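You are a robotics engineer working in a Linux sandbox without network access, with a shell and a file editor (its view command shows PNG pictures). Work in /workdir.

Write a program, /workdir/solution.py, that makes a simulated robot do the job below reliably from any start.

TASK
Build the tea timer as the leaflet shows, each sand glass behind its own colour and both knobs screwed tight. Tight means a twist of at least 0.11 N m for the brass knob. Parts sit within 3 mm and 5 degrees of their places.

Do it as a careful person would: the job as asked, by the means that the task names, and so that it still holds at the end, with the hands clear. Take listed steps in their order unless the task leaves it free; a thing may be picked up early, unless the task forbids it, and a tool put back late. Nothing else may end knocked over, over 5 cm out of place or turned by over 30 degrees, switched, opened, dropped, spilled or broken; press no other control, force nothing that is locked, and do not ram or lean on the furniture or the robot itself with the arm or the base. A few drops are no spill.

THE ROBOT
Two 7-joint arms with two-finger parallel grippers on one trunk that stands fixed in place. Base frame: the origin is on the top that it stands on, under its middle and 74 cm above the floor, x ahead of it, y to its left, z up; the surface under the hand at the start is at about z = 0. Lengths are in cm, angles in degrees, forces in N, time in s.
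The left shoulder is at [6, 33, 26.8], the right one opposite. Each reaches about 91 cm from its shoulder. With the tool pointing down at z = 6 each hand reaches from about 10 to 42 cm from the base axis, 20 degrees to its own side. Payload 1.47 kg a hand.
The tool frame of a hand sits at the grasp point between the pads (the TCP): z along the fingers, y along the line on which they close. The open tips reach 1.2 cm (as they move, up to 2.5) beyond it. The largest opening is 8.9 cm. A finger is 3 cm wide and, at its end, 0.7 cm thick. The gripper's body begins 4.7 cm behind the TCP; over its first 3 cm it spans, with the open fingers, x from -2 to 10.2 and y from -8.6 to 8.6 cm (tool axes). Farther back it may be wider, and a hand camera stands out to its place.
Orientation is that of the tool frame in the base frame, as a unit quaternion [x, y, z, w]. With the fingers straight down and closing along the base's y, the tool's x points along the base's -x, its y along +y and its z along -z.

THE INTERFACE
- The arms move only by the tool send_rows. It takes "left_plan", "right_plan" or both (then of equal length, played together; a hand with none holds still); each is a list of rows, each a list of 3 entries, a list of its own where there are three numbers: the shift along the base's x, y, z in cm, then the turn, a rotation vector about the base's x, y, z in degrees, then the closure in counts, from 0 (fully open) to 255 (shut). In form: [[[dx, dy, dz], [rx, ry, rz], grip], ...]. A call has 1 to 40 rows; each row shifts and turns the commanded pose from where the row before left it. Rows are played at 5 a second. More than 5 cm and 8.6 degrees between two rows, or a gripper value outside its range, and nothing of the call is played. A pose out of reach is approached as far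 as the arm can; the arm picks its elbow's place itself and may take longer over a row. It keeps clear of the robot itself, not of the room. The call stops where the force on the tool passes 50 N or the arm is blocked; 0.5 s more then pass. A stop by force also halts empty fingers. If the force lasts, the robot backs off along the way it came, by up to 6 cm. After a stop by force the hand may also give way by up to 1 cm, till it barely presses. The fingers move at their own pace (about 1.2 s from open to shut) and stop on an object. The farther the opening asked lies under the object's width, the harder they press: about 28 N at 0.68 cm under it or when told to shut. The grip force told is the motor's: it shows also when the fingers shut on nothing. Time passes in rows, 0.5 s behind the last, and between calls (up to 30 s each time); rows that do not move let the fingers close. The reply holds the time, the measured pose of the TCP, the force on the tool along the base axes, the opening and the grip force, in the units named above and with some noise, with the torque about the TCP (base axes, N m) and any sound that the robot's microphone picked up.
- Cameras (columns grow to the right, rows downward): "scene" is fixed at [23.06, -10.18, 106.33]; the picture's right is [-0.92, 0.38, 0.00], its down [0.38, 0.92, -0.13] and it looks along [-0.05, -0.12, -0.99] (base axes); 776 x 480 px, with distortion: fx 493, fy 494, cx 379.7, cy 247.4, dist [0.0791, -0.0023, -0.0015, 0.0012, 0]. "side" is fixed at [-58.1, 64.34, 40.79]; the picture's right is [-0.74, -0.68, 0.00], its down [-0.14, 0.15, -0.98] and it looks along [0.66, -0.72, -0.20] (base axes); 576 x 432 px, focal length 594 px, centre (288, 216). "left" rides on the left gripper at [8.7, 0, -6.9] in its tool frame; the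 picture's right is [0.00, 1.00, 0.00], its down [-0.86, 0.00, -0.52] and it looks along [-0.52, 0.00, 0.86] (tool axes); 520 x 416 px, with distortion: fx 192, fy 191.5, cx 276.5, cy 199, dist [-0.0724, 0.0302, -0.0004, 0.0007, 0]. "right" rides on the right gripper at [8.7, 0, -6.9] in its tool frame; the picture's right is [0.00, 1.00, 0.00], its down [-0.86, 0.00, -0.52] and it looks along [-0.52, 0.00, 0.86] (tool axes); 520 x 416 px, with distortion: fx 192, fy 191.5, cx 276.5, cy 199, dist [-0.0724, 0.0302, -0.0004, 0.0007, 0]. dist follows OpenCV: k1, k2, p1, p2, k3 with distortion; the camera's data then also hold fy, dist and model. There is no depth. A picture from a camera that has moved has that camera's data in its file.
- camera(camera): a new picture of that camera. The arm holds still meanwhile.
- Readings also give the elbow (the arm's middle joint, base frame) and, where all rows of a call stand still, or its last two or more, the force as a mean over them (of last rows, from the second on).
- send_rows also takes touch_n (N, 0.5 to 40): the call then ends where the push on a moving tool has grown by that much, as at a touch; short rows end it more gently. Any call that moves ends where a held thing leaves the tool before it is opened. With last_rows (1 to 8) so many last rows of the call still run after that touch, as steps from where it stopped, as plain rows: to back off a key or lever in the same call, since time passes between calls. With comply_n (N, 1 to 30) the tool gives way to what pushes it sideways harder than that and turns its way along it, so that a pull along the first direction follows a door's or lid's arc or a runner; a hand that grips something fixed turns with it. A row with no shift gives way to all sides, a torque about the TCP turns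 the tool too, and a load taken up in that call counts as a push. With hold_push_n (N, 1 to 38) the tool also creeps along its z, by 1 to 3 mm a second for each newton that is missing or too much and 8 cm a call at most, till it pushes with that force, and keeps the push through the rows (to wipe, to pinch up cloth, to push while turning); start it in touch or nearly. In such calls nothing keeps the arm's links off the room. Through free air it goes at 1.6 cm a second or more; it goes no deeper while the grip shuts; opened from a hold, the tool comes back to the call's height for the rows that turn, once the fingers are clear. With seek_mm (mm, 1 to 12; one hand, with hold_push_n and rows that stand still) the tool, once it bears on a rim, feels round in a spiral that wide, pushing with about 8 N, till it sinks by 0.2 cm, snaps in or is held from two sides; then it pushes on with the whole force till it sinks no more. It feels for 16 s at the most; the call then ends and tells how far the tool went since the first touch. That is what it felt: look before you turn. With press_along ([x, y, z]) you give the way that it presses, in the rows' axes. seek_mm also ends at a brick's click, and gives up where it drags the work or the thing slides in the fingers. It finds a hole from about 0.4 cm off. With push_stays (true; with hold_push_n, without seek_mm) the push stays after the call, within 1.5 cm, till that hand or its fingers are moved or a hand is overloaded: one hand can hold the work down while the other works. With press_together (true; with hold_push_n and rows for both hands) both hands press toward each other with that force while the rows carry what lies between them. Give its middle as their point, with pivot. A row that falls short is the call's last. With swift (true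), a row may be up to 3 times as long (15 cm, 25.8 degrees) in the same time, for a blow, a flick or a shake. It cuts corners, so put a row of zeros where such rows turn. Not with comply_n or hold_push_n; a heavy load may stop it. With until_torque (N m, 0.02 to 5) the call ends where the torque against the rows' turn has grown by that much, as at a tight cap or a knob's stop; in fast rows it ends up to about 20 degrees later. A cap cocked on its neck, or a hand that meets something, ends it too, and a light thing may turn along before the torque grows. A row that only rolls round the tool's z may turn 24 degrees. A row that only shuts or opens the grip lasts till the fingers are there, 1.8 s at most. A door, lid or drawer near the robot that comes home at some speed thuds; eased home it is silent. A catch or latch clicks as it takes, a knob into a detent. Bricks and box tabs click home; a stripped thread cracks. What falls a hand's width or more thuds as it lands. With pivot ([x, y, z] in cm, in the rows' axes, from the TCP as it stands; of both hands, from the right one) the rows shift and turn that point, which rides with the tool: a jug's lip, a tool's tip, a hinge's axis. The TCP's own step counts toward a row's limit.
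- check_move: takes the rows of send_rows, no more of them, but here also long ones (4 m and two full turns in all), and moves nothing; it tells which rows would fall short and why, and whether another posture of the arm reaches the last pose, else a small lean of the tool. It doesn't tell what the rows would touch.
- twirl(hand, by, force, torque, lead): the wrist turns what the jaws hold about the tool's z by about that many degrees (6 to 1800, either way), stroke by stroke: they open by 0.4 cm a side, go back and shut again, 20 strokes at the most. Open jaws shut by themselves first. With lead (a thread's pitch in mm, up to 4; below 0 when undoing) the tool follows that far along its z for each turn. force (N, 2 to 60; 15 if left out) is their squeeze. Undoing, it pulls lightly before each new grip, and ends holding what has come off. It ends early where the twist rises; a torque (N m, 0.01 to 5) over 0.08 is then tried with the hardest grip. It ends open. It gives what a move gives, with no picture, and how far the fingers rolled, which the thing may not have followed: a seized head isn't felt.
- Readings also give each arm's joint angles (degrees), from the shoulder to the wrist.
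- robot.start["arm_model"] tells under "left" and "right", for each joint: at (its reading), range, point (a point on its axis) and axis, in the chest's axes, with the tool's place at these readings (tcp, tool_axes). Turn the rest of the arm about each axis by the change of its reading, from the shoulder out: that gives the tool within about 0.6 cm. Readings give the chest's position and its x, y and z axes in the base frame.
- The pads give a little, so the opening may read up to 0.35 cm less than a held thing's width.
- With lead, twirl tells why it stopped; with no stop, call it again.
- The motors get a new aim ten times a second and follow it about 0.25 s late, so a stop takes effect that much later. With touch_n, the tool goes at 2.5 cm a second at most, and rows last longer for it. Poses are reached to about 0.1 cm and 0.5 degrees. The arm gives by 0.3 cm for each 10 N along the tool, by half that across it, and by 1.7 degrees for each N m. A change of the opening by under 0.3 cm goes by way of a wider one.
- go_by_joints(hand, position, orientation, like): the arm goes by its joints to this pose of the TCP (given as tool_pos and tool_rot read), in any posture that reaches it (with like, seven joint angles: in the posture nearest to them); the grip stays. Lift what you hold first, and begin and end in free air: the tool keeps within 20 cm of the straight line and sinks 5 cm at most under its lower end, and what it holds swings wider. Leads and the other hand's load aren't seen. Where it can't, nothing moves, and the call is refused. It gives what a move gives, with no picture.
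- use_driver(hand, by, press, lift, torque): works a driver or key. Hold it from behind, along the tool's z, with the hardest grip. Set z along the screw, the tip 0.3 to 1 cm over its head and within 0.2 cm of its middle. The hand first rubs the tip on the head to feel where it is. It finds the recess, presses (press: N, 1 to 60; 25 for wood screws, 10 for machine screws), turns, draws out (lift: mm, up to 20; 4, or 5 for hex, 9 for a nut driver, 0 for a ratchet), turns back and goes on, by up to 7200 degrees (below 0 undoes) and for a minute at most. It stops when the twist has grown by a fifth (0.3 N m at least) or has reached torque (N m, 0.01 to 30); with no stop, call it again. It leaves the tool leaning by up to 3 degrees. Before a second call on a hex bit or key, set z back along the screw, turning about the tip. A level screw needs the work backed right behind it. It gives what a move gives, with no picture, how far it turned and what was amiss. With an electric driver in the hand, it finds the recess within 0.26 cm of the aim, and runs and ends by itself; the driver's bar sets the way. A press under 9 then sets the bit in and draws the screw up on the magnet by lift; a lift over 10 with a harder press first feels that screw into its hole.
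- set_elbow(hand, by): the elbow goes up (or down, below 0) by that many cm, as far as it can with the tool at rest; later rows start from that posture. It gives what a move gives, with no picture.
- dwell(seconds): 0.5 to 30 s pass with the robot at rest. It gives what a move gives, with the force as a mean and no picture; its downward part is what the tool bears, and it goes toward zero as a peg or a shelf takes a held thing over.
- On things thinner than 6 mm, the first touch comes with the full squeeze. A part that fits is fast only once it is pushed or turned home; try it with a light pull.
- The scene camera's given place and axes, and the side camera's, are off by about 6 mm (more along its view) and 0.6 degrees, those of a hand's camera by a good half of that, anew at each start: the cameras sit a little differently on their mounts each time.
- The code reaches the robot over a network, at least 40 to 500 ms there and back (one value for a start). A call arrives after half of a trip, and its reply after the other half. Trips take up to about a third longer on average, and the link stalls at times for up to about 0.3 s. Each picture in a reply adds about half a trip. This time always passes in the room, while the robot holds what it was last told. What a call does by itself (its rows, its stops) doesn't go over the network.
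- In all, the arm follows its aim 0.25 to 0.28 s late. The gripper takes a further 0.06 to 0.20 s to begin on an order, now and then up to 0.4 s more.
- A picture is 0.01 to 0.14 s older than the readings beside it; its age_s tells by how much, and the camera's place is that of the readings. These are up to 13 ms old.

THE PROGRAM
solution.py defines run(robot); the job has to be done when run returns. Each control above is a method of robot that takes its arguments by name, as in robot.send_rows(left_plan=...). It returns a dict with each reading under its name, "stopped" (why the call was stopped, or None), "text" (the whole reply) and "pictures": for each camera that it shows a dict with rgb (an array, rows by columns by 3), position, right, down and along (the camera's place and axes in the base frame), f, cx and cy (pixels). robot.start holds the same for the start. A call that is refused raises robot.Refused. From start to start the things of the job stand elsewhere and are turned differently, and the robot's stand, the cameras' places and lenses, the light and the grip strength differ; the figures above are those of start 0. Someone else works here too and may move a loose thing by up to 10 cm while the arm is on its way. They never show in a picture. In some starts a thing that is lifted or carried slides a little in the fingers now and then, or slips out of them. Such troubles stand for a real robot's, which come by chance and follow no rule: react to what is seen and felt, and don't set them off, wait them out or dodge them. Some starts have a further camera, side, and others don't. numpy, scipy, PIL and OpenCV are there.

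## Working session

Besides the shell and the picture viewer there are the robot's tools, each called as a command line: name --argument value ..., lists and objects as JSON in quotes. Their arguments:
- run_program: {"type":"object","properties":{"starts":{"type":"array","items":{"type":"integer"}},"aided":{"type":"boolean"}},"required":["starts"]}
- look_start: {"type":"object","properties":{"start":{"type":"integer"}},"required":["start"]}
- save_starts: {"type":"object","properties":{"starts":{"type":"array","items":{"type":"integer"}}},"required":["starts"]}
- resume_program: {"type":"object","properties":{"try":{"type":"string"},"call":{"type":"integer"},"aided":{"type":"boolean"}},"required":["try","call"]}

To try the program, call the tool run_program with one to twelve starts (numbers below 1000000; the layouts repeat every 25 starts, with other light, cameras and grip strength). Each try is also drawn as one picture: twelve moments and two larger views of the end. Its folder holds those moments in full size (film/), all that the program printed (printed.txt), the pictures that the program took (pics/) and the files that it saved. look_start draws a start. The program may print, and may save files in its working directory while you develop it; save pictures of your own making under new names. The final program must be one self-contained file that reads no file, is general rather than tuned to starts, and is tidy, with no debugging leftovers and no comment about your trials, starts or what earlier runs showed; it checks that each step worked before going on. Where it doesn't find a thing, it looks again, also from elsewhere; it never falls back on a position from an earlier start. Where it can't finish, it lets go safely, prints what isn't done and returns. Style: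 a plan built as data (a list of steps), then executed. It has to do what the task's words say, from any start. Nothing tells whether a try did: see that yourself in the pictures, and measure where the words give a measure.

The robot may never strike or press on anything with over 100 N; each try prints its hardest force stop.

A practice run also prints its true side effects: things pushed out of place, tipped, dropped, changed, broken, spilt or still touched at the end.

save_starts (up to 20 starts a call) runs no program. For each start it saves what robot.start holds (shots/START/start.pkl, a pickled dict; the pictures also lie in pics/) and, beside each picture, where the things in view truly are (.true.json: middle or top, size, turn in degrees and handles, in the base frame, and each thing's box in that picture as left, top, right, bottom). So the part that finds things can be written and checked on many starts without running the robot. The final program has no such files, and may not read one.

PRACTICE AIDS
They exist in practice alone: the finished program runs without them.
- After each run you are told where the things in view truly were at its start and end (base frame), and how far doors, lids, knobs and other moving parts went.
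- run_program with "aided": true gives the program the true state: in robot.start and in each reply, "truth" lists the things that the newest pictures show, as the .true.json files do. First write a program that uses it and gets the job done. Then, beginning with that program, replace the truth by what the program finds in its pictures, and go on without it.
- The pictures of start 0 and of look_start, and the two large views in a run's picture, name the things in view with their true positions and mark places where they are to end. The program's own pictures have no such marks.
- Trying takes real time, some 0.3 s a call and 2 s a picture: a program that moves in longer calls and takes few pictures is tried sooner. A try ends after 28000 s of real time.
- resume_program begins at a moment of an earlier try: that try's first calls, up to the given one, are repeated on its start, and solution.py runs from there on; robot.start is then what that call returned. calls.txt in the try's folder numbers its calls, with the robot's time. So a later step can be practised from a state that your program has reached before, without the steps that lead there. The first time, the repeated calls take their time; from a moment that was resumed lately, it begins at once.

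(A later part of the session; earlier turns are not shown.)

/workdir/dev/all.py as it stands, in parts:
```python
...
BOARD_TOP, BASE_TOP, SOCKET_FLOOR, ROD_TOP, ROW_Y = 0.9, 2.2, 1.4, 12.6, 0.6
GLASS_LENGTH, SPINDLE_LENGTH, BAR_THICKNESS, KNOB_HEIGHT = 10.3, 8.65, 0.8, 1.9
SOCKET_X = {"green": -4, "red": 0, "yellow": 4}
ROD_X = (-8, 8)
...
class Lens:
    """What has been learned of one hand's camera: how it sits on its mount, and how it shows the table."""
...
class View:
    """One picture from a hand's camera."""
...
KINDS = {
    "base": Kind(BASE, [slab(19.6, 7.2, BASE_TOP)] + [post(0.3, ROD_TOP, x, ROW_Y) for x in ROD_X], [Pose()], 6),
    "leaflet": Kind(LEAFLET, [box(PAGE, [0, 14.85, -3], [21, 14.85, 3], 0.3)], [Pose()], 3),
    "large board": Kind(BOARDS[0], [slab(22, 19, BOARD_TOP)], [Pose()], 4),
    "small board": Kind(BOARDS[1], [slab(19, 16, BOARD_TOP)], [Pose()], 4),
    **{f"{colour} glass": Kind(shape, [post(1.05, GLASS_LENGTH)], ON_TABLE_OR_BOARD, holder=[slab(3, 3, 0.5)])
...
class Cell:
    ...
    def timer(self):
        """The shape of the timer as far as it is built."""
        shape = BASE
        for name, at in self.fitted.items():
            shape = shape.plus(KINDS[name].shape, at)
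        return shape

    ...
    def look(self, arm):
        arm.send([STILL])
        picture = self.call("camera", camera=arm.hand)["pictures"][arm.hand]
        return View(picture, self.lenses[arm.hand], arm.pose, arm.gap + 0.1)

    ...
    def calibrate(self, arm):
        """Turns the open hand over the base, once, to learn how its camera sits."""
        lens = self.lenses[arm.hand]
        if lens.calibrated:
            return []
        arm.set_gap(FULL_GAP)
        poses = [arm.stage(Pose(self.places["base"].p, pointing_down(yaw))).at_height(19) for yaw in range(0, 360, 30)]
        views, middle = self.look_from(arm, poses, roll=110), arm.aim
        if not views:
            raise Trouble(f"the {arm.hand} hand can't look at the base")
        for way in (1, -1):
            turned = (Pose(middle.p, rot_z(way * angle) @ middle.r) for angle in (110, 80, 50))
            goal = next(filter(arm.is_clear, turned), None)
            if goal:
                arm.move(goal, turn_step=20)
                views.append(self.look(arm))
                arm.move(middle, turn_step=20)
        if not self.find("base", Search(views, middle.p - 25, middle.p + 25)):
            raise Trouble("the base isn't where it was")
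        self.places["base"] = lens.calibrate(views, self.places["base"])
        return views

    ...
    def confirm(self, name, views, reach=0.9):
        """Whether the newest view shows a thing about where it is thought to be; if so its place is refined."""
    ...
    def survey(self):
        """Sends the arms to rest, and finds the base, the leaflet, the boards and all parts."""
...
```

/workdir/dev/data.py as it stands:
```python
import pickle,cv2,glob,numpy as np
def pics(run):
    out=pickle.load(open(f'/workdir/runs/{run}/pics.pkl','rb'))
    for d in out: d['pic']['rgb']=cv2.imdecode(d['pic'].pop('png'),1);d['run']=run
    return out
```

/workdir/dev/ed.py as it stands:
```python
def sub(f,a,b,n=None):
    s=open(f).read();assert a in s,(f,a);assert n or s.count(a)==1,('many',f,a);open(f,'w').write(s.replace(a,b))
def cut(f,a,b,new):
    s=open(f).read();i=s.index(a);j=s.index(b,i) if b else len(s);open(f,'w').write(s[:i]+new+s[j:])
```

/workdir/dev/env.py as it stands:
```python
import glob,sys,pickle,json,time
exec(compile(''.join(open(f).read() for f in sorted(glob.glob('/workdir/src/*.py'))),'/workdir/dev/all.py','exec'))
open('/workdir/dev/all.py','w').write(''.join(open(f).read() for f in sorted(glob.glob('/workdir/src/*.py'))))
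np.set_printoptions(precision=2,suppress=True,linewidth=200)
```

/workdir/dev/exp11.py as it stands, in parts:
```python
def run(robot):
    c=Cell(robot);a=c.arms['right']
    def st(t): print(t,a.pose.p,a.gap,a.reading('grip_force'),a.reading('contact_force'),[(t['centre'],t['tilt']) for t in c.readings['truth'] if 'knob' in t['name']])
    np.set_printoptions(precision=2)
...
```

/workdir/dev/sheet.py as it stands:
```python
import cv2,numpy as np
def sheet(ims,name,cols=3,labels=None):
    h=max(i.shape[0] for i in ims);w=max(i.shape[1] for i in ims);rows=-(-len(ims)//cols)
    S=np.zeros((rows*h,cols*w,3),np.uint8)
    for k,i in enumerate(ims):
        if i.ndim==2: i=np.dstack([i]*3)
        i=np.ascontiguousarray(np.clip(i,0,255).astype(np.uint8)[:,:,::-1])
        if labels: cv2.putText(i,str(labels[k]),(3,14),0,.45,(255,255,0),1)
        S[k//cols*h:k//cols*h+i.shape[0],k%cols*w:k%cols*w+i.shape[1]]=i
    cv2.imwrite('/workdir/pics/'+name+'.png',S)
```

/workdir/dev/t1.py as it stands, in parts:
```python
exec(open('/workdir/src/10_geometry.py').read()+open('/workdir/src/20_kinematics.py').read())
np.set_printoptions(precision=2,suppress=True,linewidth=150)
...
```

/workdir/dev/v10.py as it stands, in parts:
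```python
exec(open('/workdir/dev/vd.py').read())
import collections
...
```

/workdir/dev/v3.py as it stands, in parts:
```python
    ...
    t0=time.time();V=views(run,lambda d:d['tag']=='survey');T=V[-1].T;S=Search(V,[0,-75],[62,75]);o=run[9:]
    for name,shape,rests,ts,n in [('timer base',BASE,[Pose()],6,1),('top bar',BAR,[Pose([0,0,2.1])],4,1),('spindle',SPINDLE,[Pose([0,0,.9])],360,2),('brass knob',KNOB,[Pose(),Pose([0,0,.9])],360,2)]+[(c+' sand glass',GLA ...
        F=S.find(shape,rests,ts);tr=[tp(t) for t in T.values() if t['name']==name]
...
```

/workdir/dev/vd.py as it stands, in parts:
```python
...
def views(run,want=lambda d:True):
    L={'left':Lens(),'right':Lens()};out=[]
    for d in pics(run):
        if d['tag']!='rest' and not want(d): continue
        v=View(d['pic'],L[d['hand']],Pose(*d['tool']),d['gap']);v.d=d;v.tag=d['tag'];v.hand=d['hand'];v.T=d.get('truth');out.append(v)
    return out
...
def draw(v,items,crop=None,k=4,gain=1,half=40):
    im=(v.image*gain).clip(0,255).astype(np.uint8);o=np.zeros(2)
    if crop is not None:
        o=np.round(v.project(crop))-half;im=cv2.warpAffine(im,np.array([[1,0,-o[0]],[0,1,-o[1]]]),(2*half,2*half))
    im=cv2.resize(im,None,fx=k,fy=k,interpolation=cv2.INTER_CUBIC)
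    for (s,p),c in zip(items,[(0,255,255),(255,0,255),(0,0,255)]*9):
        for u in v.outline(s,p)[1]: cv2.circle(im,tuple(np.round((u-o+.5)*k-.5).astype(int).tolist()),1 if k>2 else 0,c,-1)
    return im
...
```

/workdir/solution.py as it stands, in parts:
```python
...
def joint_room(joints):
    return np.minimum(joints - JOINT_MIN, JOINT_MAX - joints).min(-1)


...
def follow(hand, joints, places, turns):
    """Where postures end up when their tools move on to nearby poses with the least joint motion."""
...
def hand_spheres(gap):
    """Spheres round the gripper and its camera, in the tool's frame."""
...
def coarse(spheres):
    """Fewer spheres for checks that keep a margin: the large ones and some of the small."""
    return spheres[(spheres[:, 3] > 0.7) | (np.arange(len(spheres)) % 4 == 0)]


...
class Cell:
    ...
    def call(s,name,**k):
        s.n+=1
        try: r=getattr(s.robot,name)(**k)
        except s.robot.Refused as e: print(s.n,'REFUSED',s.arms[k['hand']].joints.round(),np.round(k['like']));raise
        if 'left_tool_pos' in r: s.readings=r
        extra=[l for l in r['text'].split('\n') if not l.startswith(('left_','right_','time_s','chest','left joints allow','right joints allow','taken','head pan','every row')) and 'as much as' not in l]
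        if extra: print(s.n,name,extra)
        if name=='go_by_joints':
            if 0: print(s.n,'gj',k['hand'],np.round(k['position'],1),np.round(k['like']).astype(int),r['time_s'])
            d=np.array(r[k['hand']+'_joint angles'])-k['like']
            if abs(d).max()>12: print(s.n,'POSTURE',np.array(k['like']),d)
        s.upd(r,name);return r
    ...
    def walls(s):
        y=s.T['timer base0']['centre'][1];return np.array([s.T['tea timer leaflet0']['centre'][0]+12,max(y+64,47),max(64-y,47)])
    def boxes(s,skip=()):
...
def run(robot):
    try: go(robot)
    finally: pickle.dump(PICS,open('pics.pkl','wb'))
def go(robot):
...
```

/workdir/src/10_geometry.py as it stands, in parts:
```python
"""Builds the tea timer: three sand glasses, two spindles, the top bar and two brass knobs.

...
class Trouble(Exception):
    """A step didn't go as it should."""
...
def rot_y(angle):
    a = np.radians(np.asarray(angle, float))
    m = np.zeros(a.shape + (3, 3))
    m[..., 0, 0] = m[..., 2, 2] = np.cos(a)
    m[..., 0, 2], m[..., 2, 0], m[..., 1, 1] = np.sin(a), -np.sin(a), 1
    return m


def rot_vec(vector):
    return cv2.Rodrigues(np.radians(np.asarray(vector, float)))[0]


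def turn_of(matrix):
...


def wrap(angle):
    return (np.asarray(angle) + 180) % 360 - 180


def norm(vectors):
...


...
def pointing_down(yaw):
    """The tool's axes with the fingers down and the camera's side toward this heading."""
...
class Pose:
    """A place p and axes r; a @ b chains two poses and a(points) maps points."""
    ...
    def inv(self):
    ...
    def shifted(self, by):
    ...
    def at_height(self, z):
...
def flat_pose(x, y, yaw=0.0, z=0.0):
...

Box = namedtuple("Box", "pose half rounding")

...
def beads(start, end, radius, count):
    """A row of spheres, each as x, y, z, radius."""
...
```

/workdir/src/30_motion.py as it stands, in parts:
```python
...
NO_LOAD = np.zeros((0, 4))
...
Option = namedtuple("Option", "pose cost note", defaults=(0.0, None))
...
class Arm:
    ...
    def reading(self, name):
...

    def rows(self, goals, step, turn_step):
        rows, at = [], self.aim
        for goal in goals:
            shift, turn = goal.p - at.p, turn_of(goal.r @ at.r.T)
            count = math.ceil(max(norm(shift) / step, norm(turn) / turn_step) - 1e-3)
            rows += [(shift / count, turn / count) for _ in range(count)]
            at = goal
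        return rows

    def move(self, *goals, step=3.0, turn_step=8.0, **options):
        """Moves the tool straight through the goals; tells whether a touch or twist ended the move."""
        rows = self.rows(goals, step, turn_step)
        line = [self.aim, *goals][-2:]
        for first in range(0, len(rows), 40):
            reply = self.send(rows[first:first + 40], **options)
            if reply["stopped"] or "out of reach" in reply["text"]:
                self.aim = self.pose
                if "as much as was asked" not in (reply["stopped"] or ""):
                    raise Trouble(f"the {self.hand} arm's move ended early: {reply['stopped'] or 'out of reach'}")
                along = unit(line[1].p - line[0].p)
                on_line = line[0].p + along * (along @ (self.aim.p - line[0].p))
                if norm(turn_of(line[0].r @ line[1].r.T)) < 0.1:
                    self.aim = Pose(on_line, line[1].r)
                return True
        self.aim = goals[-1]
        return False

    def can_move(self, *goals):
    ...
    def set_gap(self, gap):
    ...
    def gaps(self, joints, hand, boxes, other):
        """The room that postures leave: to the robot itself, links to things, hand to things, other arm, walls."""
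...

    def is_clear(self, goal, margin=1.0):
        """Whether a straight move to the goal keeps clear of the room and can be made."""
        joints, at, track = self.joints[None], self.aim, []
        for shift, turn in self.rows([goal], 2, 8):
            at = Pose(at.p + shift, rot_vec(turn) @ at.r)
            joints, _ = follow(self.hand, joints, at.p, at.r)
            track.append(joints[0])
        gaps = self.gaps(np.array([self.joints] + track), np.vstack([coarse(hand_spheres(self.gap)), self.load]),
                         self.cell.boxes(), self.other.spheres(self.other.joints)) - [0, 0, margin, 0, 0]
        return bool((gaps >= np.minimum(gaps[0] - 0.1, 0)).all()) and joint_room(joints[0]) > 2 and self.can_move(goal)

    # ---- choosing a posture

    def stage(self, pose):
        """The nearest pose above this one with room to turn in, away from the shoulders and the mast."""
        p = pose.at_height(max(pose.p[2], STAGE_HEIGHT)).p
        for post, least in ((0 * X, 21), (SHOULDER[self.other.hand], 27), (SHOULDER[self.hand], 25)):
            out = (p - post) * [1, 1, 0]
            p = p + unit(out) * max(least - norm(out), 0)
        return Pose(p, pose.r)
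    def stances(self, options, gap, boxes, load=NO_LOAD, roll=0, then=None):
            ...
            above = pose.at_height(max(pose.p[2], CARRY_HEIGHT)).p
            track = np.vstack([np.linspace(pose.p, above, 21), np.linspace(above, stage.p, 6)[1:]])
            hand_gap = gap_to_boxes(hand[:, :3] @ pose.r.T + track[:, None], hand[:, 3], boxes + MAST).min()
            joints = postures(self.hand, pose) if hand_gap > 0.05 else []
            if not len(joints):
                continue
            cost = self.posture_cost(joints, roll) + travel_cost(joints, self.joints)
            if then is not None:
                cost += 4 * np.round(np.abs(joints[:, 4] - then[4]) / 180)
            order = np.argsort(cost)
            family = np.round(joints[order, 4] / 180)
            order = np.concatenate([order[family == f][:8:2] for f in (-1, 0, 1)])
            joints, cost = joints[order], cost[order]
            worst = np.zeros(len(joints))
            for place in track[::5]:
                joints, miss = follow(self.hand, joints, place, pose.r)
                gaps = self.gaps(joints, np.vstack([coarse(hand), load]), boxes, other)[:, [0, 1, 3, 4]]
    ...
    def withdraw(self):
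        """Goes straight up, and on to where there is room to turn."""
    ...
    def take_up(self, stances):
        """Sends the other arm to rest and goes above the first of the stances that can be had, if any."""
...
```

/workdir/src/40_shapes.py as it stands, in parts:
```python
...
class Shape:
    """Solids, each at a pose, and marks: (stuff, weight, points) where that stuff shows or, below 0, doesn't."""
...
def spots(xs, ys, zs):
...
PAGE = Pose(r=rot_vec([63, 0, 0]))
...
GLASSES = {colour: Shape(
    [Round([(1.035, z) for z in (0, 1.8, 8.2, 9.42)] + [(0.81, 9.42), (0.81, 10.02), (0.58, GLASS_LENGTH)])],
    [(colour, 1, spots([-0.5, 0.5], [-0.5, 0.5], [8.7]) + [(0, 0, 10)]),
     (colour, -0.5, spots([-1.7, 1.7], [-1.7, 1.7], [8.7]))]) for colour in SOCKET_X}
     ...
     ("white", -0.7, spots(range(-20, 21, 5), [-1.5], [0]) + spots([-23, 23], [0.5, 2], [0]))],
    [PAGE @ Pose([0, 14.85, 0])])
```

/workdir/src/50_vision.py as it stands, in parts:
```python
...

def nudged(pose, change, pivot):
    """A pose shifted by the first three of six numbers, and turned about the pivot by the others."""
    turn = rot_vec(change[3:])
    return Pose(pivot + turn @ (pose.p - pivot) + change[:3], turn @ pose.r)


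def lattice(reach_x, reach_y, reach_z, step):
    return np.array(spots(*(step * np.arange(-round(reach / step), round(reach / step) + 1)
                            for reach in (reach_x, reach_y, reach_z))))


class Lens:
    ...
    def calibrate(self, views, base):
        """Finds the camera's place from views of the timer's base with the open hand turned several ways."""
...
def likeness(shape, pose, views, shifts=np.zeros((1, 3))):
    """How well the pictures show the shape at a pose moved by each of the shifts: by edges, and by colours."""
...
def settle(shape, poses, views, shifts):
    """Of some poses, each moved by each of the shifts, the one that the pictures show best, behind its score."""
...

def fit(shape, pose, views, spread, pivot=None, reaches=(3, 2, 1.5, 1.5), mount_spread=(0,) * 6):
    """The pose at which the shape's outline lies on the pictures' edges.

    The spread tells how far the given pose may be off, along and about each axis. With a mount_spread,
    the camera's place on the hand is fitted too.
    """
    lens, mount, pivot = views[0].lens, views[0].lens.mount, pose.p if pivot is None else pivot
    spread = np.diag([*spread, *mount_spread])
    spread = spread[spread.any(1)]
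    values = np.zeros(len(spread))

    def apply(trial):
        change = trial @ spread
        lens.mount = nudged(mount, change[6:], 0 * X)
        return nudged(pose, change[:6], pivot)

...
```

```bash
cd /workdir && python - <<'E'
import sys;sys.path.insert(0,'/workdir/dev')
from ed import *
f='/workdir/src/50_vision.py'
cut(f,'def nudged(','def lattice','')
sub('/workdir/src/10_geometry.py','''Box = namedtuple''','''def nudged(pose, change, frame):
    """A pose shifted along and turned about a frame's axes, by six numbers."""
    return frame @ Pose(change[:3], rot_vec(change[3:])) @ frame.inv() @ pose


Box = namedtuple''')
sub(f,'pivot=None','frame=None')
sub(f,'lens, mount, pivot = views[0].lens, views[0].lens.mount, pose.p if pivot is None else pivot','lens, mount, frame = views[0].lens, views[0].lens.mount, frame or Pose(pose.p)')
sub(f,'change[6:], 0 * X)','change[6:], Pose())')
sub(f,'change[:6], pivot)','change[:6], frame)')
sub(f,'along and about each axis. With a mount_spread,\n    the camera','along and about the frame\'s axes. With a\n    mount_spread, the camera')
f='/workdir/src/30_motion.py'
cut(f,'    def is_clear(','    # ---- choosing','''    def clear_for(self, goals, skip=()):
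        """Through how many of the goals the tool can move straight while the arm keeps clear of the room."""
        hand, boxes = np.vstack([coarse(hand_spheres(self.gap)), self.load]), self.cell.boxes(skip)
        other, joints = self.other.spheres(self.other.joints), self.joints[None]
        allowed = np.minimum(self.gaps(joints, hand, boxes, other) - 0.1, [0, 0, 1, 0, 0])
        for count, (at, goal) in enumerate(zip([self.aim, *goals], goals)):
            for shift, turn in self.rows([goal], 2, 8, at):
                at = Pose(at.p + shift, rot_vec(turn) @ at.r)
                joints, miss = follow(self.hand, joints, at.p, at.r)
                if (self.gaps(joints, hand, boxes, other) < allowed).any() or joint_room(joints) < 3 or miss > 0.1:
                    return count
        return len(goals)

    def is_clear(self, goal):
        return self.clear_for([goal]) == 1 and self.can_move(goal)

''')
sub(f,'''    def rows(self, goals, step, turn_step):
        rows, at = [], self.aim''','''    def rows(self, goals, step, turn_step, start=None):
        rows, at = [], start or self.aim''')
sub(f,'cost += 4 * np.round','cost += 6 * np.round')
E
cat > src/70_skills.py <<'E'
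# ---------------------------------------------------------------------------- handling the parts

# width: what the fingers close on; grips: (cost, the tool's pose on the part); body: spheres round the part;
# meets and seats: the heights of its foot where it first meets the timer and where it comes to rest on it.
Part = namedtuple("Part", "width height grips headings body meets seats")
ANY_HEADING = range(0, 360, 15)
REACH = 2.45
GENTLE, FIRM = 2.5, 9


def grips(tip, leans, offsets=(0,), lean_cost=0.2):
    """Grips with the finger tips this far above a part's foot."""
    return [(abs(offset) / 1.3 + lean_cost * abs(lean),
             Pose([offset, 0, tip + 1.5 * abs(math.sin(math.radians(lean))) * (tip < 1)],
                  pointing_down(0) @ rot_y(lean)) @ Pose(-REACH * Z)) for lean in leans for offset in offsets]


GLASS_PART = Part(2.07, GLASS_LENGTH, grips(7.35, (0, 15, -15)), ANY_HEADING, beads(Z, 8 * Z, 1.0, 5),
                  BASE_TOP, SOCKET_FLOOR)
SPINDLE_PART = Part(1.64, SPINDLE_LENGTH, grips(6.0, (0, 15, -15)), ANY_HEADING, beads(Z, 7 * Z, 0.8, 5),
                    ROD_TOP, BASE_TOP)
BAR_PART = Part(3.4, BAR_THICKNESS, grips(-0.8, (0, 25, -25), (0, 2.5, -2.5)), (0, 180),
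                beads([-8.7, 0, 0.4], [8.7, 0, 0.4], 1.6, 9), ROD_TOP, BASE_TOP + SPINDLE_LENGTH)
KNOB_PART = Part(2.07, KNOB_HEIGHT, grips(0.2, (0, 15, -15), lean_cost=0.4), ANY_HEADING, beads(Z, Z, 1.0, 1),
                 ROD_TOP, ROD_TOP - 0.3)
# Where a part is tried in turn, along and across the fingers, until it goes in.
TRIES = [(0, 0), (0.12, 0), (-0.12, 0), (0, 0), (0, 0.12), (0, -0.12), (0.25, 0), (-0.25, 0),
         (0.14, 0.12), (-0.14, -0.12), (0.14, -0.12), (-0.14, 0.12), (0.38, 0), (-0.38, 0)]


class Handling:
    """The way of one part, from where it stands to its seat on the timer."""

    def __init__(self, cell, name, part, x):
        self.cell, self.name, self.part = cell, name, part
        self.seat = Pose([x, ROW_Y, part.seats])
        self.arm, self.grip = cell.worker, None

    @property
    def opening(self):
        return self.part.width + 1.3

    @property
    def pose(self):
        """Where the held part is."""
        return self.arm.pose @ self.grip.inv()

    def body(self, grip):
        spheres = np.array(self.part.body)
        return np.column_stack([grip.inv()(spheres[:, :3]), spheres[:, 3]])

    def stances(self, arm, pose, grip, gap, then=None):
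        options = [Option(pose @ flat_pose(0, 0, yaw) @ grip, note=flat_pose(0, 0, yaw)) for yaw in self.part.headings]
        return arm.stances(options, gap, self.cell.boxes([self.name]), self.body(grip), then=then)

    def choose_grip(self):
        """The arm, the grip and the stances for picking that serve best for both ends of the way."""
        cell, best = self.cell, (np.inf, None)
        choices = [(cost + (arm.hand == "left") + 2 * (arm is not cell.worker), arm, grip)
                   for cost, grip in self.part.grips for arm in cell.arms.values()]
        for cost, arm, grip in sorted(choices, key=lambda choice: choice[0]):
            if cost + 0.5 > best[0]:
                break
            there = self.stances(arm, cell.places["base"] @ self.seat, grip, self.part.width + 0.8)
            if there and cost + there[0].cost < best[0]:
                here = self.stances(arm, cell.places[self.name], grip, self.opening, there[0].joints)
                if here and cost + there[0].cost + here[0].cost < best[0]:
                    best = cost + there[0].cost + here[0].cost, (arm, grip, here)
        if not best[1]:
            raise Trouble(f"no arm can take the {self.name} to its place")
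        return best[1]

    def pick(self):
        cell = self.cell
        self.arm, grip, stances = arm, _, _ = self.choose_grip()
        cell.calibrate(arm)
        arm.set_gap(self.opening + 1.5)
        option = arm.take_up(stances)
        if not option:
            raise Trouble(f"the {arm.hand} arm finds no way to the {self.name}")
        hover = option.pose.at_height(cell.places[self.name].p[2] + self.part.height + 5)
        arm.move(hover)
        if not cell.confirm(self.name, [cell.look(arm)]):
            raise Trouble(f"the {self.name} isn't where it was")
        stands = cell.places[self.name] @ option.note
        goal = stands @ grip
        arm.set_gap(self.opening)
        if arm.move(goal.at_height(hover.p[2] - 1.5), goal, step=0.5, touch_n=GENTLE):
            if arm.pose.p[2] > goal.p[2] + 0.3:
                raise Trouble(f"the fingers met something beside the {self.name}")
            arm.move(arm.aim.shifted(0.15 * Z))
        arm.set_gap(0)
        if abs(arm.gap - self.part.width + 0.15) > 0.35:
            raise Trouble(f"the fingers missed the {self.name}")
        self.grip = stands.inv() @ arm.pose
        self.grip.p[1] = 0
        arm.load = self.body(self.grip)
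        arm.move(arm.aim.shifted(5 * Z), step=1)

    def look_at_part(self, view):
        """Checks how the part sits in the fingers, where it may have slid."""
        shape, pose = KINDS[self.name].shape, self.pose
        pads = Pose(self.arm.pose(1.5 * Z), pose.r)
        turns = (0,) if self.part is KNOB_PART else (0, -2, 2, -4, 4, -7, 7)
        score, seen = settle(shape, [nudged(pose, [0, 0, -0.5, 0, turn, 0], pads) for turn in turns], [view],
                             lattice(0, 0, 0.8, 0.1))
        seen = fit(shape, seen, [view], [0.07, 0.03, 0.3, 0.1, 1.5 * (len(turns) > 1), 0.3], pads)
        self.note("in hand", score, (pose.inv() @ seen).p, turn_of((pose.inv() @ seen).r))
        if likeness(shape, seen, [view])[0] > 0.4 and (norm(seen.p - pose.p) > 0.18 or (pose.inv() @ seen).tilt > 1.5):
            self.grip = seen.inv() @ self.arm.pose

    def bring_to_seat(self):
        """Brings the part to just over its seat; returns the seat as it is turned for this grip."""
        cell, arm = self.cell, self.arm
        option = arm.take_up(self.stances(arm, cell.places["base"] @ self.seat, self.grip, self.part.width + 0.8,
                                          arm.joints))
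        if not option:
            raise Trouble(f"the {arm.hand} arm finds no way to the base")
        seat = self.seat @ option.note
        if self.part is BAR_PART:
            aside = next(filter(arm.is_clear, (arm.aim @ Pose(by * Y) for by in (11, -11, 8, -8))), None)
            arm.move(aside or arm.aim)
        view = cell.look(arm)
        if not cell.confirm("base", [view]):
            raise Trouble("the base isn't where it was")
        self.look_at_part(view)
        goal = cell.places["base"] @ seat.at_height(self.part.meets + 1.5) @ self.grip
        arm.move(goal.at_height(arm.aim.p[2]), goal)
        view = cell.look(arm)
        if self.part is not BAR_PART:
            cell.confirm("base", [view], 0.3)
        self.look_at_part(view)
        return seat

    def insert(self):
        """Lowers the part on to its seat, lightly and again a little aside, until it goes in."""
        arm, part, seat = self.arm, self.part, self.bring_to_seat()
        for along, across in TRIES:
            def at(height):
                return self.cell.places["base"] @ seat.at_height(height) @ Pose([along, across, 0]) @ self.grip
            arm.move(arm.aim.at_height(at(part.meets + 0.6).p[2]), at(part.meets + 0.6))
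            touched = arm.move(at(part.meets - 1.2), step=0.12, touch_n=GENTLE)
            self.note("tap", along, across, touched, self.pose.p[2] - part.meets)
            if not touched or self.pose.p[2] < part.meets - min(0.5 * (part.meets - part.seats), 0.7):
                break
        else:
            raise Trouble(f"the {self.name} doesn't go in")
        if part is not KNOB_PART:
            arm.move(at(part.seats - 0.4), step=0.4, touch_n=FIRM)
            self.note("seated", self.pose.p[2] - part.seats)
            if abs(self.pose.p[2] - part.seats) > 0.35:
                raise Trouble(f"the {self.name} doesn't go all the way down")

    def release(self):
        self.arm.set_gap(self.part.width + 0.8)
        self.grip, self.arm.load = None, NO_LOAD

    def put_on(self):
        self.pick()
        self.insert()
        self.release()
        self.cell.fitted[self.name] = self.seat
        self.arm.move(self.arm.aim.shifted(5 * Z), step=1)

    def screw_on(self):
        self.pick()
        self.insert()
        arm, home, axis = self.arm, self.arm.aim, Pose(self.pose.p)

        def arc(start, end, drop=0.0):
            return [nudged(home, [0, 0, -drop, 0, 0, angle], axis)
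                    for angle in np.linspace(start, end, math.ceil(abs(end - start) / 8) + 1)[1:]]
        skip = ["base", self.name, *self.cell.fitted]
        low, high = (way * 8 * arm.clear_for(arc(0, way * 184), skip) for way in (-1, 1))
        self.note("stroke", low, high)
        high = min(high, low + 184)
        at = 0
        for stroke in range(60):
            stopped = arm.move(*arc(at, low, 0.12), until_torque=0.1)
            self.note("stroke", stroke, stopped, arm.reading("contact_force"), arm.reading("moment"), arm.reading("grip_force"))
            if stopped:
                break
            arm.set_gap(self.part.width + 0.7)
            arm.move(*arc(low, high))
            arm.set_gap(self.part.width - 0.35)
            at = high
        self.release()
        self.cell.fitted[self.name] = self.seat.at_height(BAR_PART.seats + BAR_THICKNESS)
        self.arm.move(self.arm.aim.shifted(5 * Z), step=1)


E
cat > src/80_plan.py <<'E'
# ---------------------------------------------------------------------------- the plan

Step = namedtuple("Step", "action name part x")
PLAN = [
    Step(Handling.put_on, "green glass", GLASS_PART, SOCKET_X["green"]),
    Step(Handling.put_on, "red glass", GLASS_PART, SOCKET_X["red"]),
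    Step(Handling.put_on, "yellow glass", GLASS_PART, SOCKET_X["yellow"]),
    Step(Handling.put_on, "first spindle", SPINDLE_PART, ROD_X[0]),
    Step(Handling.put_on, "second spindle", SPINDLE_PART, ROD_X[1]),
    Step(Handling.put_on, "top bar", BAR_PART, 0),
    Step(Handling.screw_on, "first knob", KNOB_PART, ROD_X[0]),
    Step(Handling.screw_on, "second knob", KNOB_PART, ROD_X[1]),
]


def run(robot):
    cell = Cell(robot)
    cell.survey()
    for step in PLAN:
        step.action(Handling(cell, step.name, step.part, step.x))
    cell.worker.withdraw()
E
cat > dev/trace.py <<'E'


# ======================= development trace (not part of the final program)
import pickle,time,traceback,builtins
np.set_printoptions(precision=2,suppress=True,linewidth=200)
_LOG=open('log.txt','w');_PICS=[];_STATE={};_C=[None]
def log(*a):
    c=_C[0];builtins.print(c.n,'%.0fs'%c.readings['time_s'],*['%.2f'%x if isinstance(x,float) else x for x in a],file=_LOG,flush=True)
def print(*a): log('PRINT',*a);builtins.print(*a)
_TN={'base':'timer base','top bar':'top bar','leaflet':'tea timer leaflet','large board':'spindle board','small board':'sand glass board'}
def _tn(name): return _TN.get(name) or ('spindle' if 'spindle' in name else 'brass knob' if 'knob' in name else name.replace(' ',' sand '))
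def _mid(name): return [0,9.65,13.25] if name=='leaflet' else [0,0,6.3 if name=='base' else KINDS[name].blocks[0].pose.p[2]]
def terr(name,pose):
    T=[t for t in _C[0].T if t['name']==_tn(name)]
    if not T: return ''
    t=min(T,key=lambda t:norm(pose(_mid(name))-t['centre']))
    return 'T-est %s tilt %s'%(np.array(t['centre'])-pose(_mid(name)),t.get('tilt'))+(' yaw %.1f'%wrap(t['yaw']-pose.yaw) if name=='base' else '')
_init,_call,_look,_confirm,_find=Cell.__init__,Cell.call,Cell.look,Cell.confirm,Cell.find
def _i(s,robot): s.n=0;s.T=robot.start.get('truth',[]);_C[0]=s;_init(s,robot)
def _c(s,name,**k):
    s.n+=1
    try: r=_call(s,name,**k)
    except s.robot.Refused as e: log('REFUSED',name,str(e)[:80]);raise
    s.T=r.get('truth',s.T)
    extra=[l[:110] for l in r['text'].split('\n') if not l.startswith(('left_','right_','time_s','chest','left joints allow','right joints allow','taken','head pan','every row','truth')) and 'as much as' not in l]
    if extra: log(name,extra)
    return r
def _l(s,arm,*a,**k):
    v=_look(s,arm,*a,**k);p=dict(v.picture);p['png']=cv2.imencode('.png',p.pop('rgb'))[1]
    _PICS.append(dict(n=s.n,tag=traceback.extract_stack()[-2].name,hand=arm.hand,pic=p,tool=(v.tool.p,v.tool.r),gap=arm.gap,truth=s.T,state=_state(s)));return v
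def _pr(p): return None if p is None else (p.p,p.r)
def _state(s): return dict(places={k:_pr(p) for k,p in s.places.items()},fitted={k:_pr(p) for k,p in s.fitted.items()},lenses={h:(_pr(l.mount),l.table,l.calibrated) for h,l in s.lenses.items()},holders=[(_pr(b.pose),b.half,b.rounding) for b in s.holders],worker=s.worker.hand,readings={k:v for k,v in s.readings.items() if k.startswith(('left_','right_','time'))})
def _cf(s,name,views,*a,**k):
    old=s.places[name];r=_confirm(s,name,views,*a,**k);p=s.places[name]
    log('confirm',name,r,np.ravel(likeness(s.timer() if name=='base' else KINDS[name].shape,p,views[-1:])),'d',(p.p-old.p)[:2],'%.1f'%wrap(p.yaw-old.yaw),terr(name,p));return r
def _f(s,name,search):
    r=_find(s,name,search);p=s.places.get(name)
    log('find',name,r,*([np.ravel(likeness(KINDS[name].shape,p,search.views)),p.p,terr(name,p)] if r else []));return r
Cell.__init__,Cell.call,Cell.look,Cell.confirm,Cell.find=_i,_c,_l,_cf,_f
Handling.note=lambda s,*a: log(s.name,*a,terr(s.name,s.pose) if s.grip else '')
_cg=Handling.choose_grip
def _g(s,*a,**k):
    _STATE[s.cell.n]=dict(_state(s.cell),name=s.name);t=time.process_time();r=_cg(s,*a,**k)
    log('=====',s.name,r[0].hand,'lean %.0f'%(180-r[1].tilt),r[1].p,r[2][0].cost,r[2][0].joints.round(),'cpu %.0f'%(time.process_time()-t));return r
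Handling.choose_grip=_g
_run=run
def run(robot):
    try: _run(robot)
    except Exception: log('EXC',traceback.format_exc()[-700:])
    finally:
        log('end');pickle.dump(_PICS,open('pics.pkl','wb'));pickle.dump(_STATE,open('state.pkl','wb'))
E
cat > dev/mk.sh <<'E'
cd /workdir; cat src/*.py dev/trace.py $@ > solution.py; python -c "compile(open('solution.py').read(),'s','exec')"
E
sh dev/mk.sh
```

```text
(no output)
```

run_program --starts '[20]' --aided true

```text
start 20: the program ran to its end; ended at 142 s after 94 calls; force stops 0; side effects: timer green is still touched; picture: runs/020_start20/film.png
truly, at the start (base frame, cm): timer base middle [22.9, -13.0, 6.3], turned -65.0 degrees; green sand glass middle [25.5, 6.6, 6.0], turned 166.0 degrees; red sand glass middle [34.6, 10.1, 6.0], turned 166.0 degrees; yellow sand glass middle [28.2, 17.3, 6.0], turned 166.0 degrees; top bar middle [25.0, -36.5, 2.5], turned -90.0 degrees; spindle middle [37.0, -30.5, 5.2], turned -180.0 degrees; spindle middle [37.0, -42.5, 5.2], turned -180.0 degrees; brass knob middle [32.4, -35.0, 1.9], turned 86.0 degrees; brass knob middle [34.4, -48.7, 1.0], turned 114.0 degrees; tea timer leaflet middle [52.4, -21.7, 13.3], turned -90.0 degrees; sand glass board middle [30.2, 11.1, 0.9], turned -104.0 degrees; spindle board middle [31.0, -36.5, 1.5], turned -90.0 degrees
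truly, at the end (base frame, cm): timer base middle [22.9, -13.0, 6.3], turned -65.0 degrees; green sand glass middle [20.9, -9.2, 7.4], turned 146.0 degrees; red sand glass middle [34.6, 10.1, 6.0], turned 166.0 degrees; yellow sand glass middle [28.2, 17.3, 6.0], turned 166.0 degrees; top bar middle [25.0, -36.5, 2.5], turned -90.0 degrees; spindle middle [37.0, -30.5, 5.2], turned -180.0 degrees; spindle middle [37.0, -42.5, 5.2], turned -180.0 degrees; brass knob middle [32.4, -35.0, 1.9], turned 86.0 degrees; brass knob middle [34.4, -48.7, 1.0], turned 114.0 degrees; sand glass board middle [30.2, 11.1, 0.9], turned -104.0 degrees; spindle board middle [31.0, -36.5, 1.5], turned -90.0 degrees; tea timer leaflet middle [52.4, -21.7, 13.3], turned -90.0 degrees
```

```bash
cd /workdir && cut -c1-200 runs/020_start20/log.txt | head -40
```

```text
23 31s find leaflet True [0.7  0.97] [ 43.25 -21.19   0.  ] 
23 31s find base True [0.72 0.93] [ 23.26 -12.7    0.  ] T-est [-0.36 -0.3   0.  ] tilt 0 yaw -1.1
40 50s find base True [0.46 0.76] [ 22.98 -13.21   0.  ] T-est [-0.08  0.21  0.  ] tilt 0 yaw 1.4
40 50s find leaflet True [0.74 0.96] [ 42.89 -21.61   0.  ] T-est [-0.14 -0.09  0.05] tilt 0
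40 50s find large board True [0.82 0.61] [ 31.04 -36.55   0.  ] T-est [-0.04  0.05  1.05] tilt 0
40 50s find small board True [0.79 0.77] [30.08 10.93  0.  ] T-est [0.12 0.17 0.45] tilt 0
40 50s find green glass True [0.63 0.98] [25.46  6.7   0.9 ] T-est [ 0.04 -0.1  -0.05] tilt 0
40 50s find red glass True [0.6  0.94] [34.48 10.04  0.9 ] T-est [ 0.12  0.06 -0.05] tilt 0
40 50s find yellow glass True [0.52 0.97] [28.   17.32  0.9 ] T-est [ 0.2  -0.02 -0.05] tilt 0
40 50s find top bar True [0.79 0.99] [ 25.   -36.65   2.1 ] T-est [-0.    0.15  0.  ] tilt 0
40 50s find first spindle True [0.69 0.92] [ 37.05 -30.57   0.9 ] T-est [-0.05  0.07 -0.03] tilt 0
40 50s find second spindle True [0.68 0.8 ] [ 37.05 -42.57   0.9 ] T-est [-0.05  0.07 -0.03] tilt 0
40 50s find first knob True [0.82 0.84] [ 32.56 -35.17   0.9 ] T-est [-0.16  0.17  0.05] tilt 0
40 50s find second knob True [0.74 0.87] [ 34.42 -48.81   0.  ] T-est [-0.02  0.11  0.05] tilt 0
40 50s ===== green glass right lean 0 [0.  0.  9.8] 1.56 [ 73.  -7.  -9. 113.  -1.  74.  50.] cpu 2
51 77s confirm green glass True [0.76 1.  ] d [ 0.07 -0.05] 0.0 T-est [-0.04 -0.05 -0.05] tilt 0
63 92s confirm base True [0.78 0.94] d [-0.01 -0.05] 0.1 T-est [-0.01  0.08  0.04] tilt 0 yaw -0.7
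63 92s green glass in hand 0.78 [-0.01 -0.01  0.04] [-0.04  0.23  0.  ] T-est [-0.08 -0.02 -0.  ] tilt 0
66 95s confirm base True [0.77 0.76] d [ 0.02 -0.03] -0.0 T-est [-0.02  0.12  0.04] tilt 0 yaw -0.6
66 95s green glass in hand 0.72 [ 0.92  0.01 -0.04] [ 0.02 -6.19  0.02] T-est [ 0.01  0.04 -0.01] tilt 0
68 98s green glass tap 0 0 True -0.10 T-est [-0.37 -0.04  0.05] tilt 6
70 102s green glass tap 0.12 0 True -0.12 T-est [-0.4   0.04  0.07] tilt 6
72 105s green glass tap -0.12 0 True -0.12 T-est [-0.4   0.06  0.07] tilt 6
74 108s green glass tap 0 0 True -0.12 T-est [-0.44 -0.03  0.07] tilt 6
76 111s green glass tap 0 0.12 True -0.12 T-est [-0.38  0.05  0.07] tilt 6
78 114s green glass tap 0 -0.12 True -0.12 T-est [-0.44  0.02  0.07] tilt 6
80 118s green glass tap 0.25 0 True -0.14 T-est [-0.37 -0.03  0.09] tilt 6
82 121s green glass tap -0.25 0 True -0.08 T-est [-0.38  0.01  0.03] tilt 6
84 125s green glass tap 0.14 0.12 True -0.12 T-est [-0.43  0.07  0.07] tilt 6
86 128s green glass tap -0.14 -0.12 True -0.12 T-est [-0.43  0.03  0.07] tilt 6
88 131s green glass tap 0.14 -0.12 True -0.10 T-est [-0.37  0.05  0.05] tilt 6
90 135s green glass tap -0.14 0.12 True -0.10 T-est [-0.46  0.07  0.05] tilt 6
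92 138s green glass tap 0.38 0 True -0.18 T-est [-0.42  0.03  0.13] tilt 6
94 142s green glass tap -0.38 0 True -0.10 T-est [-0.38 -0.02  0.15] tilt 6
94 142s EXC Traceback (most recent call last):
  File "solution.py", line 1374, in run
    try: _run(robot)
         ~~~~^^^^^^^
  File "solution.py", line 1325, in run
    step.action(Handling(cell, step.name, step.part, step.x))
```

```bash
cd /workdir && wc -l src/*.py dev/trace.py && cat > dev/rv.py <<'E'
exec(open('/workdir/dev/vd.py').read())
def rviews(run,want=lambda d:True):
    run=os.path.basename(glob.glob('/workdir/runs/'+run)[-1]);out=[]
    for d in pics(run):
        if not want(d): continue
        st=d['state'];L=Lens();m,L.table,L.calibrated=st['lenses'][d['hand']];L.mount=Pose(*m)
        v=View(d['pic'],L,Pose(*d['tool']),d['gap']+.1);v.d=d;v.n=d['n'];v.tag=d['tag'];v.T=d['truth']
        v.places={k:Pose(*p) for k,p in st['places'].items()};v.fitted={k:Pose(*p) for k,p in st['fitted'].items()};out.append(v)
    return out
def full(run,ns,name='a',k=1,cols=3):
    V=rviews(run,lambda d:d['n'] in ns);sheet([cv2.resize(v.image[:335]*1.3,None,fx=k,fy=k) for v in V],name,min(cols,len(V)),['%d %s'%(v.n,v.tag) for v in V])
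E
python - <<'E'
exec(open('/workdir/dev/rv.py').read())
V=rviews('020_start20',lambda d:d['n'] in(63,66))
sheet([draw(v,[],v.tool([0,0,4]),4,1.6,70) for v in V],'a',2)
E
```

```text
  134 src/10_geometry.py
  125 src/20_kinematics.py
  269 src/30_motion.py
  153 src/40_shapes.py
  241 src/50_vision.py
  192 src/60_cell.py
  191 src/70_skills.py
   21 src/80_plan.py
   51 dev/trace.py
 1377 total
```

View /workdir/pics/a.png

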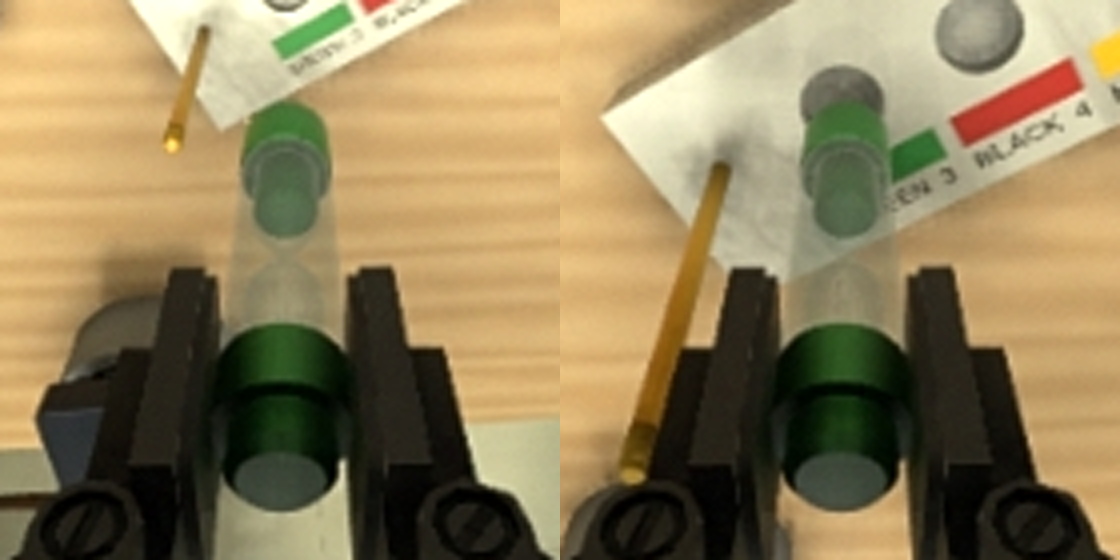

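```bash
cd /workdir && python - <<'E'
import sys;sys.path.insert(0,'/workdir/dev')
from ed import *
f='/workdir/src/70_skills.py'
cut(f,'    def look_at_part(','    def bring_to_seat','''    def look_at_part(self, view):
        """Checks how the part sits in the fingers, where it may have slid down or swung."""
        shape, pose = KINDS[self.name].shape, self.pose
        if self.part is GLASS_PART:
            shape = held_glass(self.name.split()[0])
        pads = Pose(self.arm.pose(1.5 * Z), pose.r)
        turns = np.array([0] if self.part is KNOB_PART else [0, -1.5, 1.5, -3, 3, -4.5, 4.5, -6, 6, -8, 8, -10, 10])
        slides = np.arange(-1.5, 0.35, 0.1)
        scores = np.array([np.mean(likeness(shape, nudged(pose, [0, 0, 0, 0, turn, 0], pads), [view],
                                            np.outer(slides, Z)), 0) for turn in turns])
        scores -= 0.008 * np.abs(turns)[:, None] + 0.08 * np.abs(slides)
        i, j = np.unravel_index(scores.argmax(), scores.shape)
        seen = fit(shape, nudged(pose, [0, 0, slides[j], 0, turns[i], 0], pads), [view],
                   [0.07, 0.03, 0.3, 0.1, 1.5 * (len(turns) > 1), 0.3], pads)
        self.note("in hand", scores[0, 15], scores.max(), (pose.inv() @ seen).p, turn_of((pose.inv() @ seen).r))
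        if likeness(shape, seen, [view])[0] > 0.4 and (norm(seen.p - pose.p) > 0.18 or (pose.inv() @ seen).tilt > 1.5):
            self.grip = seen.inv() @ self.arm.pose

''')
sub('/workdir/src/40_shapes.py','''    [PAGE @ Pose([0, 14.85, 0])])
''','''    [PAGE @ Pose([0, 14.85, 0])])


def held_glass(colour):
    """A glass as the camera of the hand that holds it sees it: from the side of its x axis."""
    return Shape(GLASSES[colour].solids, [(colour, 1, spots([1], [-0.3, 0.3], [0.5, 1.3, 8.5])),
                                          (colour, -1, spots([1], [-0.3, 0.3], [-0.6, 2.3, 7.9]))])
''')
sub('/workdir/dev/trace.py',"    log('find',name,r,","    if not r or s.holders or (terr(name,p) and 'board' not in name and norm(np.array(terr(name,p).split('[')[1].split(']')[0].split(),float))>.7): log('find',name,r,")
E
sh dev/mk.sh
```

```text
(no output)
```

run_program --starts '[20]' --aided true

```text
start 20: the program ran to its end; ended at 31 s after 23 calls; force stops 0; side effects: none; picture: runs/021_start20/film.png
truly, at the start (base frame, cm): timer base middle [22.9, -13.0, 6.3], turned -65.0 degrees; green sand glass middle [25.5, 6.6, 6.0], turned 166.0 degrees; red sand glass middle [34.6, 10.1, 6.0], turned 166.0 degrees; yellow sand glass middle [28.2, 17.3, 6.0], turned 166.0 degrees; top bar middle [25.0, -36.5, 2.5], turned -90.0 degrees; spindle middle [37.0, -30.5, 5.2], turned -180.0 degrees; spindle middle [37.0, -42.5, 5.2], turned -180.0 degrees; brass knob middle [32.4, -35.0, 1.9], turned 86.0 degrees; brass knob middle [34.4, -48.7, 1.0], turned 114.0 degrees; tea timer leaflet middle [52.4, -21.7, 13.3], turned -90.0 degrees; sand glass board middle [30.2, 11.1, 0.9], turned -104.0 degrees; spindle board middle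 [31.0, -36.5, 1.5], turned -90.0 degrees
truly, at the end (base frame, cm): timer base middle [22.9, -13.0, 6.3], turned -65.0 degrees; green sand glass middle [25.5, 6.6, 6.0], turned 166.0 degrees; red sand glass middle [34.6, 10.1, 6.0], turned 166.0 degrees; yellow sand glass middle [28.2, 17.3, 6.0], turned 166.0 degrees; top bar middle [25.0, -36.5, 2.5], turned -90.0 degrees; spindle middle [37.0, -30.5, 5.2], turned -180.0 degrees; spindle middle [37.0, -42.5, 5.2], turned -180.0 degrees; brass knob middle [32.4, -35.0, 1.9], turned 86.0 degrees; brass knob middle [34.4, -48.7, 1.0], turned 114.0 degrees; sand glass board middle [30.2, 11.1, 0.9], turned -104.0 degrees
```

```bash
cd /workdir && tail -5 runs/021_start20/log.txt | cut -c1-200; python - <<'E'
import sys;sys.path.insert(0,'/workdir/dev')
from ed import *
cut('/workdir/dev/trace.py',"    if not r or s.holders or","Cell.__init__,Cell.call,Cell.look,Cell.confirm,Cell.find=_i","""    if not r or s.holders: log('find',name,r,*([np.ravel(likeness(KINDS[name].shape,p,search.views)),p.p,p.tilt,terr(name,p)] if r else []))
    return r
""")
E
sh dev/mk.sh
```

```text
  File "solution.py", line 1113, in survey
    raise Trouble("the base or the leaflet isn't in sight")
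<run_path>.Trouble: the base or the leaflet isn't in sight

23 31s end
```

run_program --starts '[20]' --aided true

```text
start 20: the program ran to its end; ended at 534 s after 313 calls; force stops 0; side effects: timer knob0 is still touched; picture: runs/022_start20/film.png
truly, at the start (base frame, cm): timer base middle [22.9, -13.0, 6.3], turned -65.0 degrees; green sand glass middle [25.5, 6.6, 6.0], turned 166.0 degrees; red sand glass middle [34.6, 10.1, 6.0], turned 166.0 degrees; yellow sand glass middle [28.2, 17.3, 6.0], turned 166.0 degrees; top bar middle [25.0, -36.5, 2.5], turned -90.0 degrees; spindle middle [37.0, -30.5, 5.2], turned -180.0 degrees; spindle middle [37.0, -42.5, 5.2], turned -180.0 degrees; brass knob middle [32.4, -35.0, 1.9], turned 86.0 degrees; brass knob middle [34.4, -48.7, 1.0], turned 114.0 degrees; tea timer leaflet middle [52.4, -21.7, 13.3], turned -90.0 degrees; sand glass board middle [30.2, 11.1, 0.9], turned -104.0 degrees; spindle board middle [31.0, -36.5, 1.5], turned -90.0 degrees
truly, at the end (base frame, cm): timer base middle [22.9, -13.0, 6.3], turned -64.0 degrees; green sand glass middle [21.8, -9.1, 6.5], turned 147.0 degrees; red sand glass middle [23.5, -12.8, 6.5], turned 117.0 degrees; yellow sand glass middle [25.2, -16.4, 6.5], turned 117.0 degrees; top bar middle [23.5, -12.8, 11.3], turned -64.0 degrees; spindle middle [20.0, -5.6, 6.5], turned -150.0 degrees; spindle middle [26.8, -19.8, 6.5], turned -175.0 degrees; brass knob middle [20.0, -5.6, 12.6], turned 123.0 degrees; brass knob middle [34.4, -48.7, 1.0], turned 114.0 degrees; sand glass board middle [30.2, 11.1, 0.9], turned -104.0 degrees; spindle board middle [31.0, -36.5, 1.5], turned -90.0 degrees; tea timer leaflet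 middle [52.4, -21.7, 13.3], turned -90.0 degrees
```

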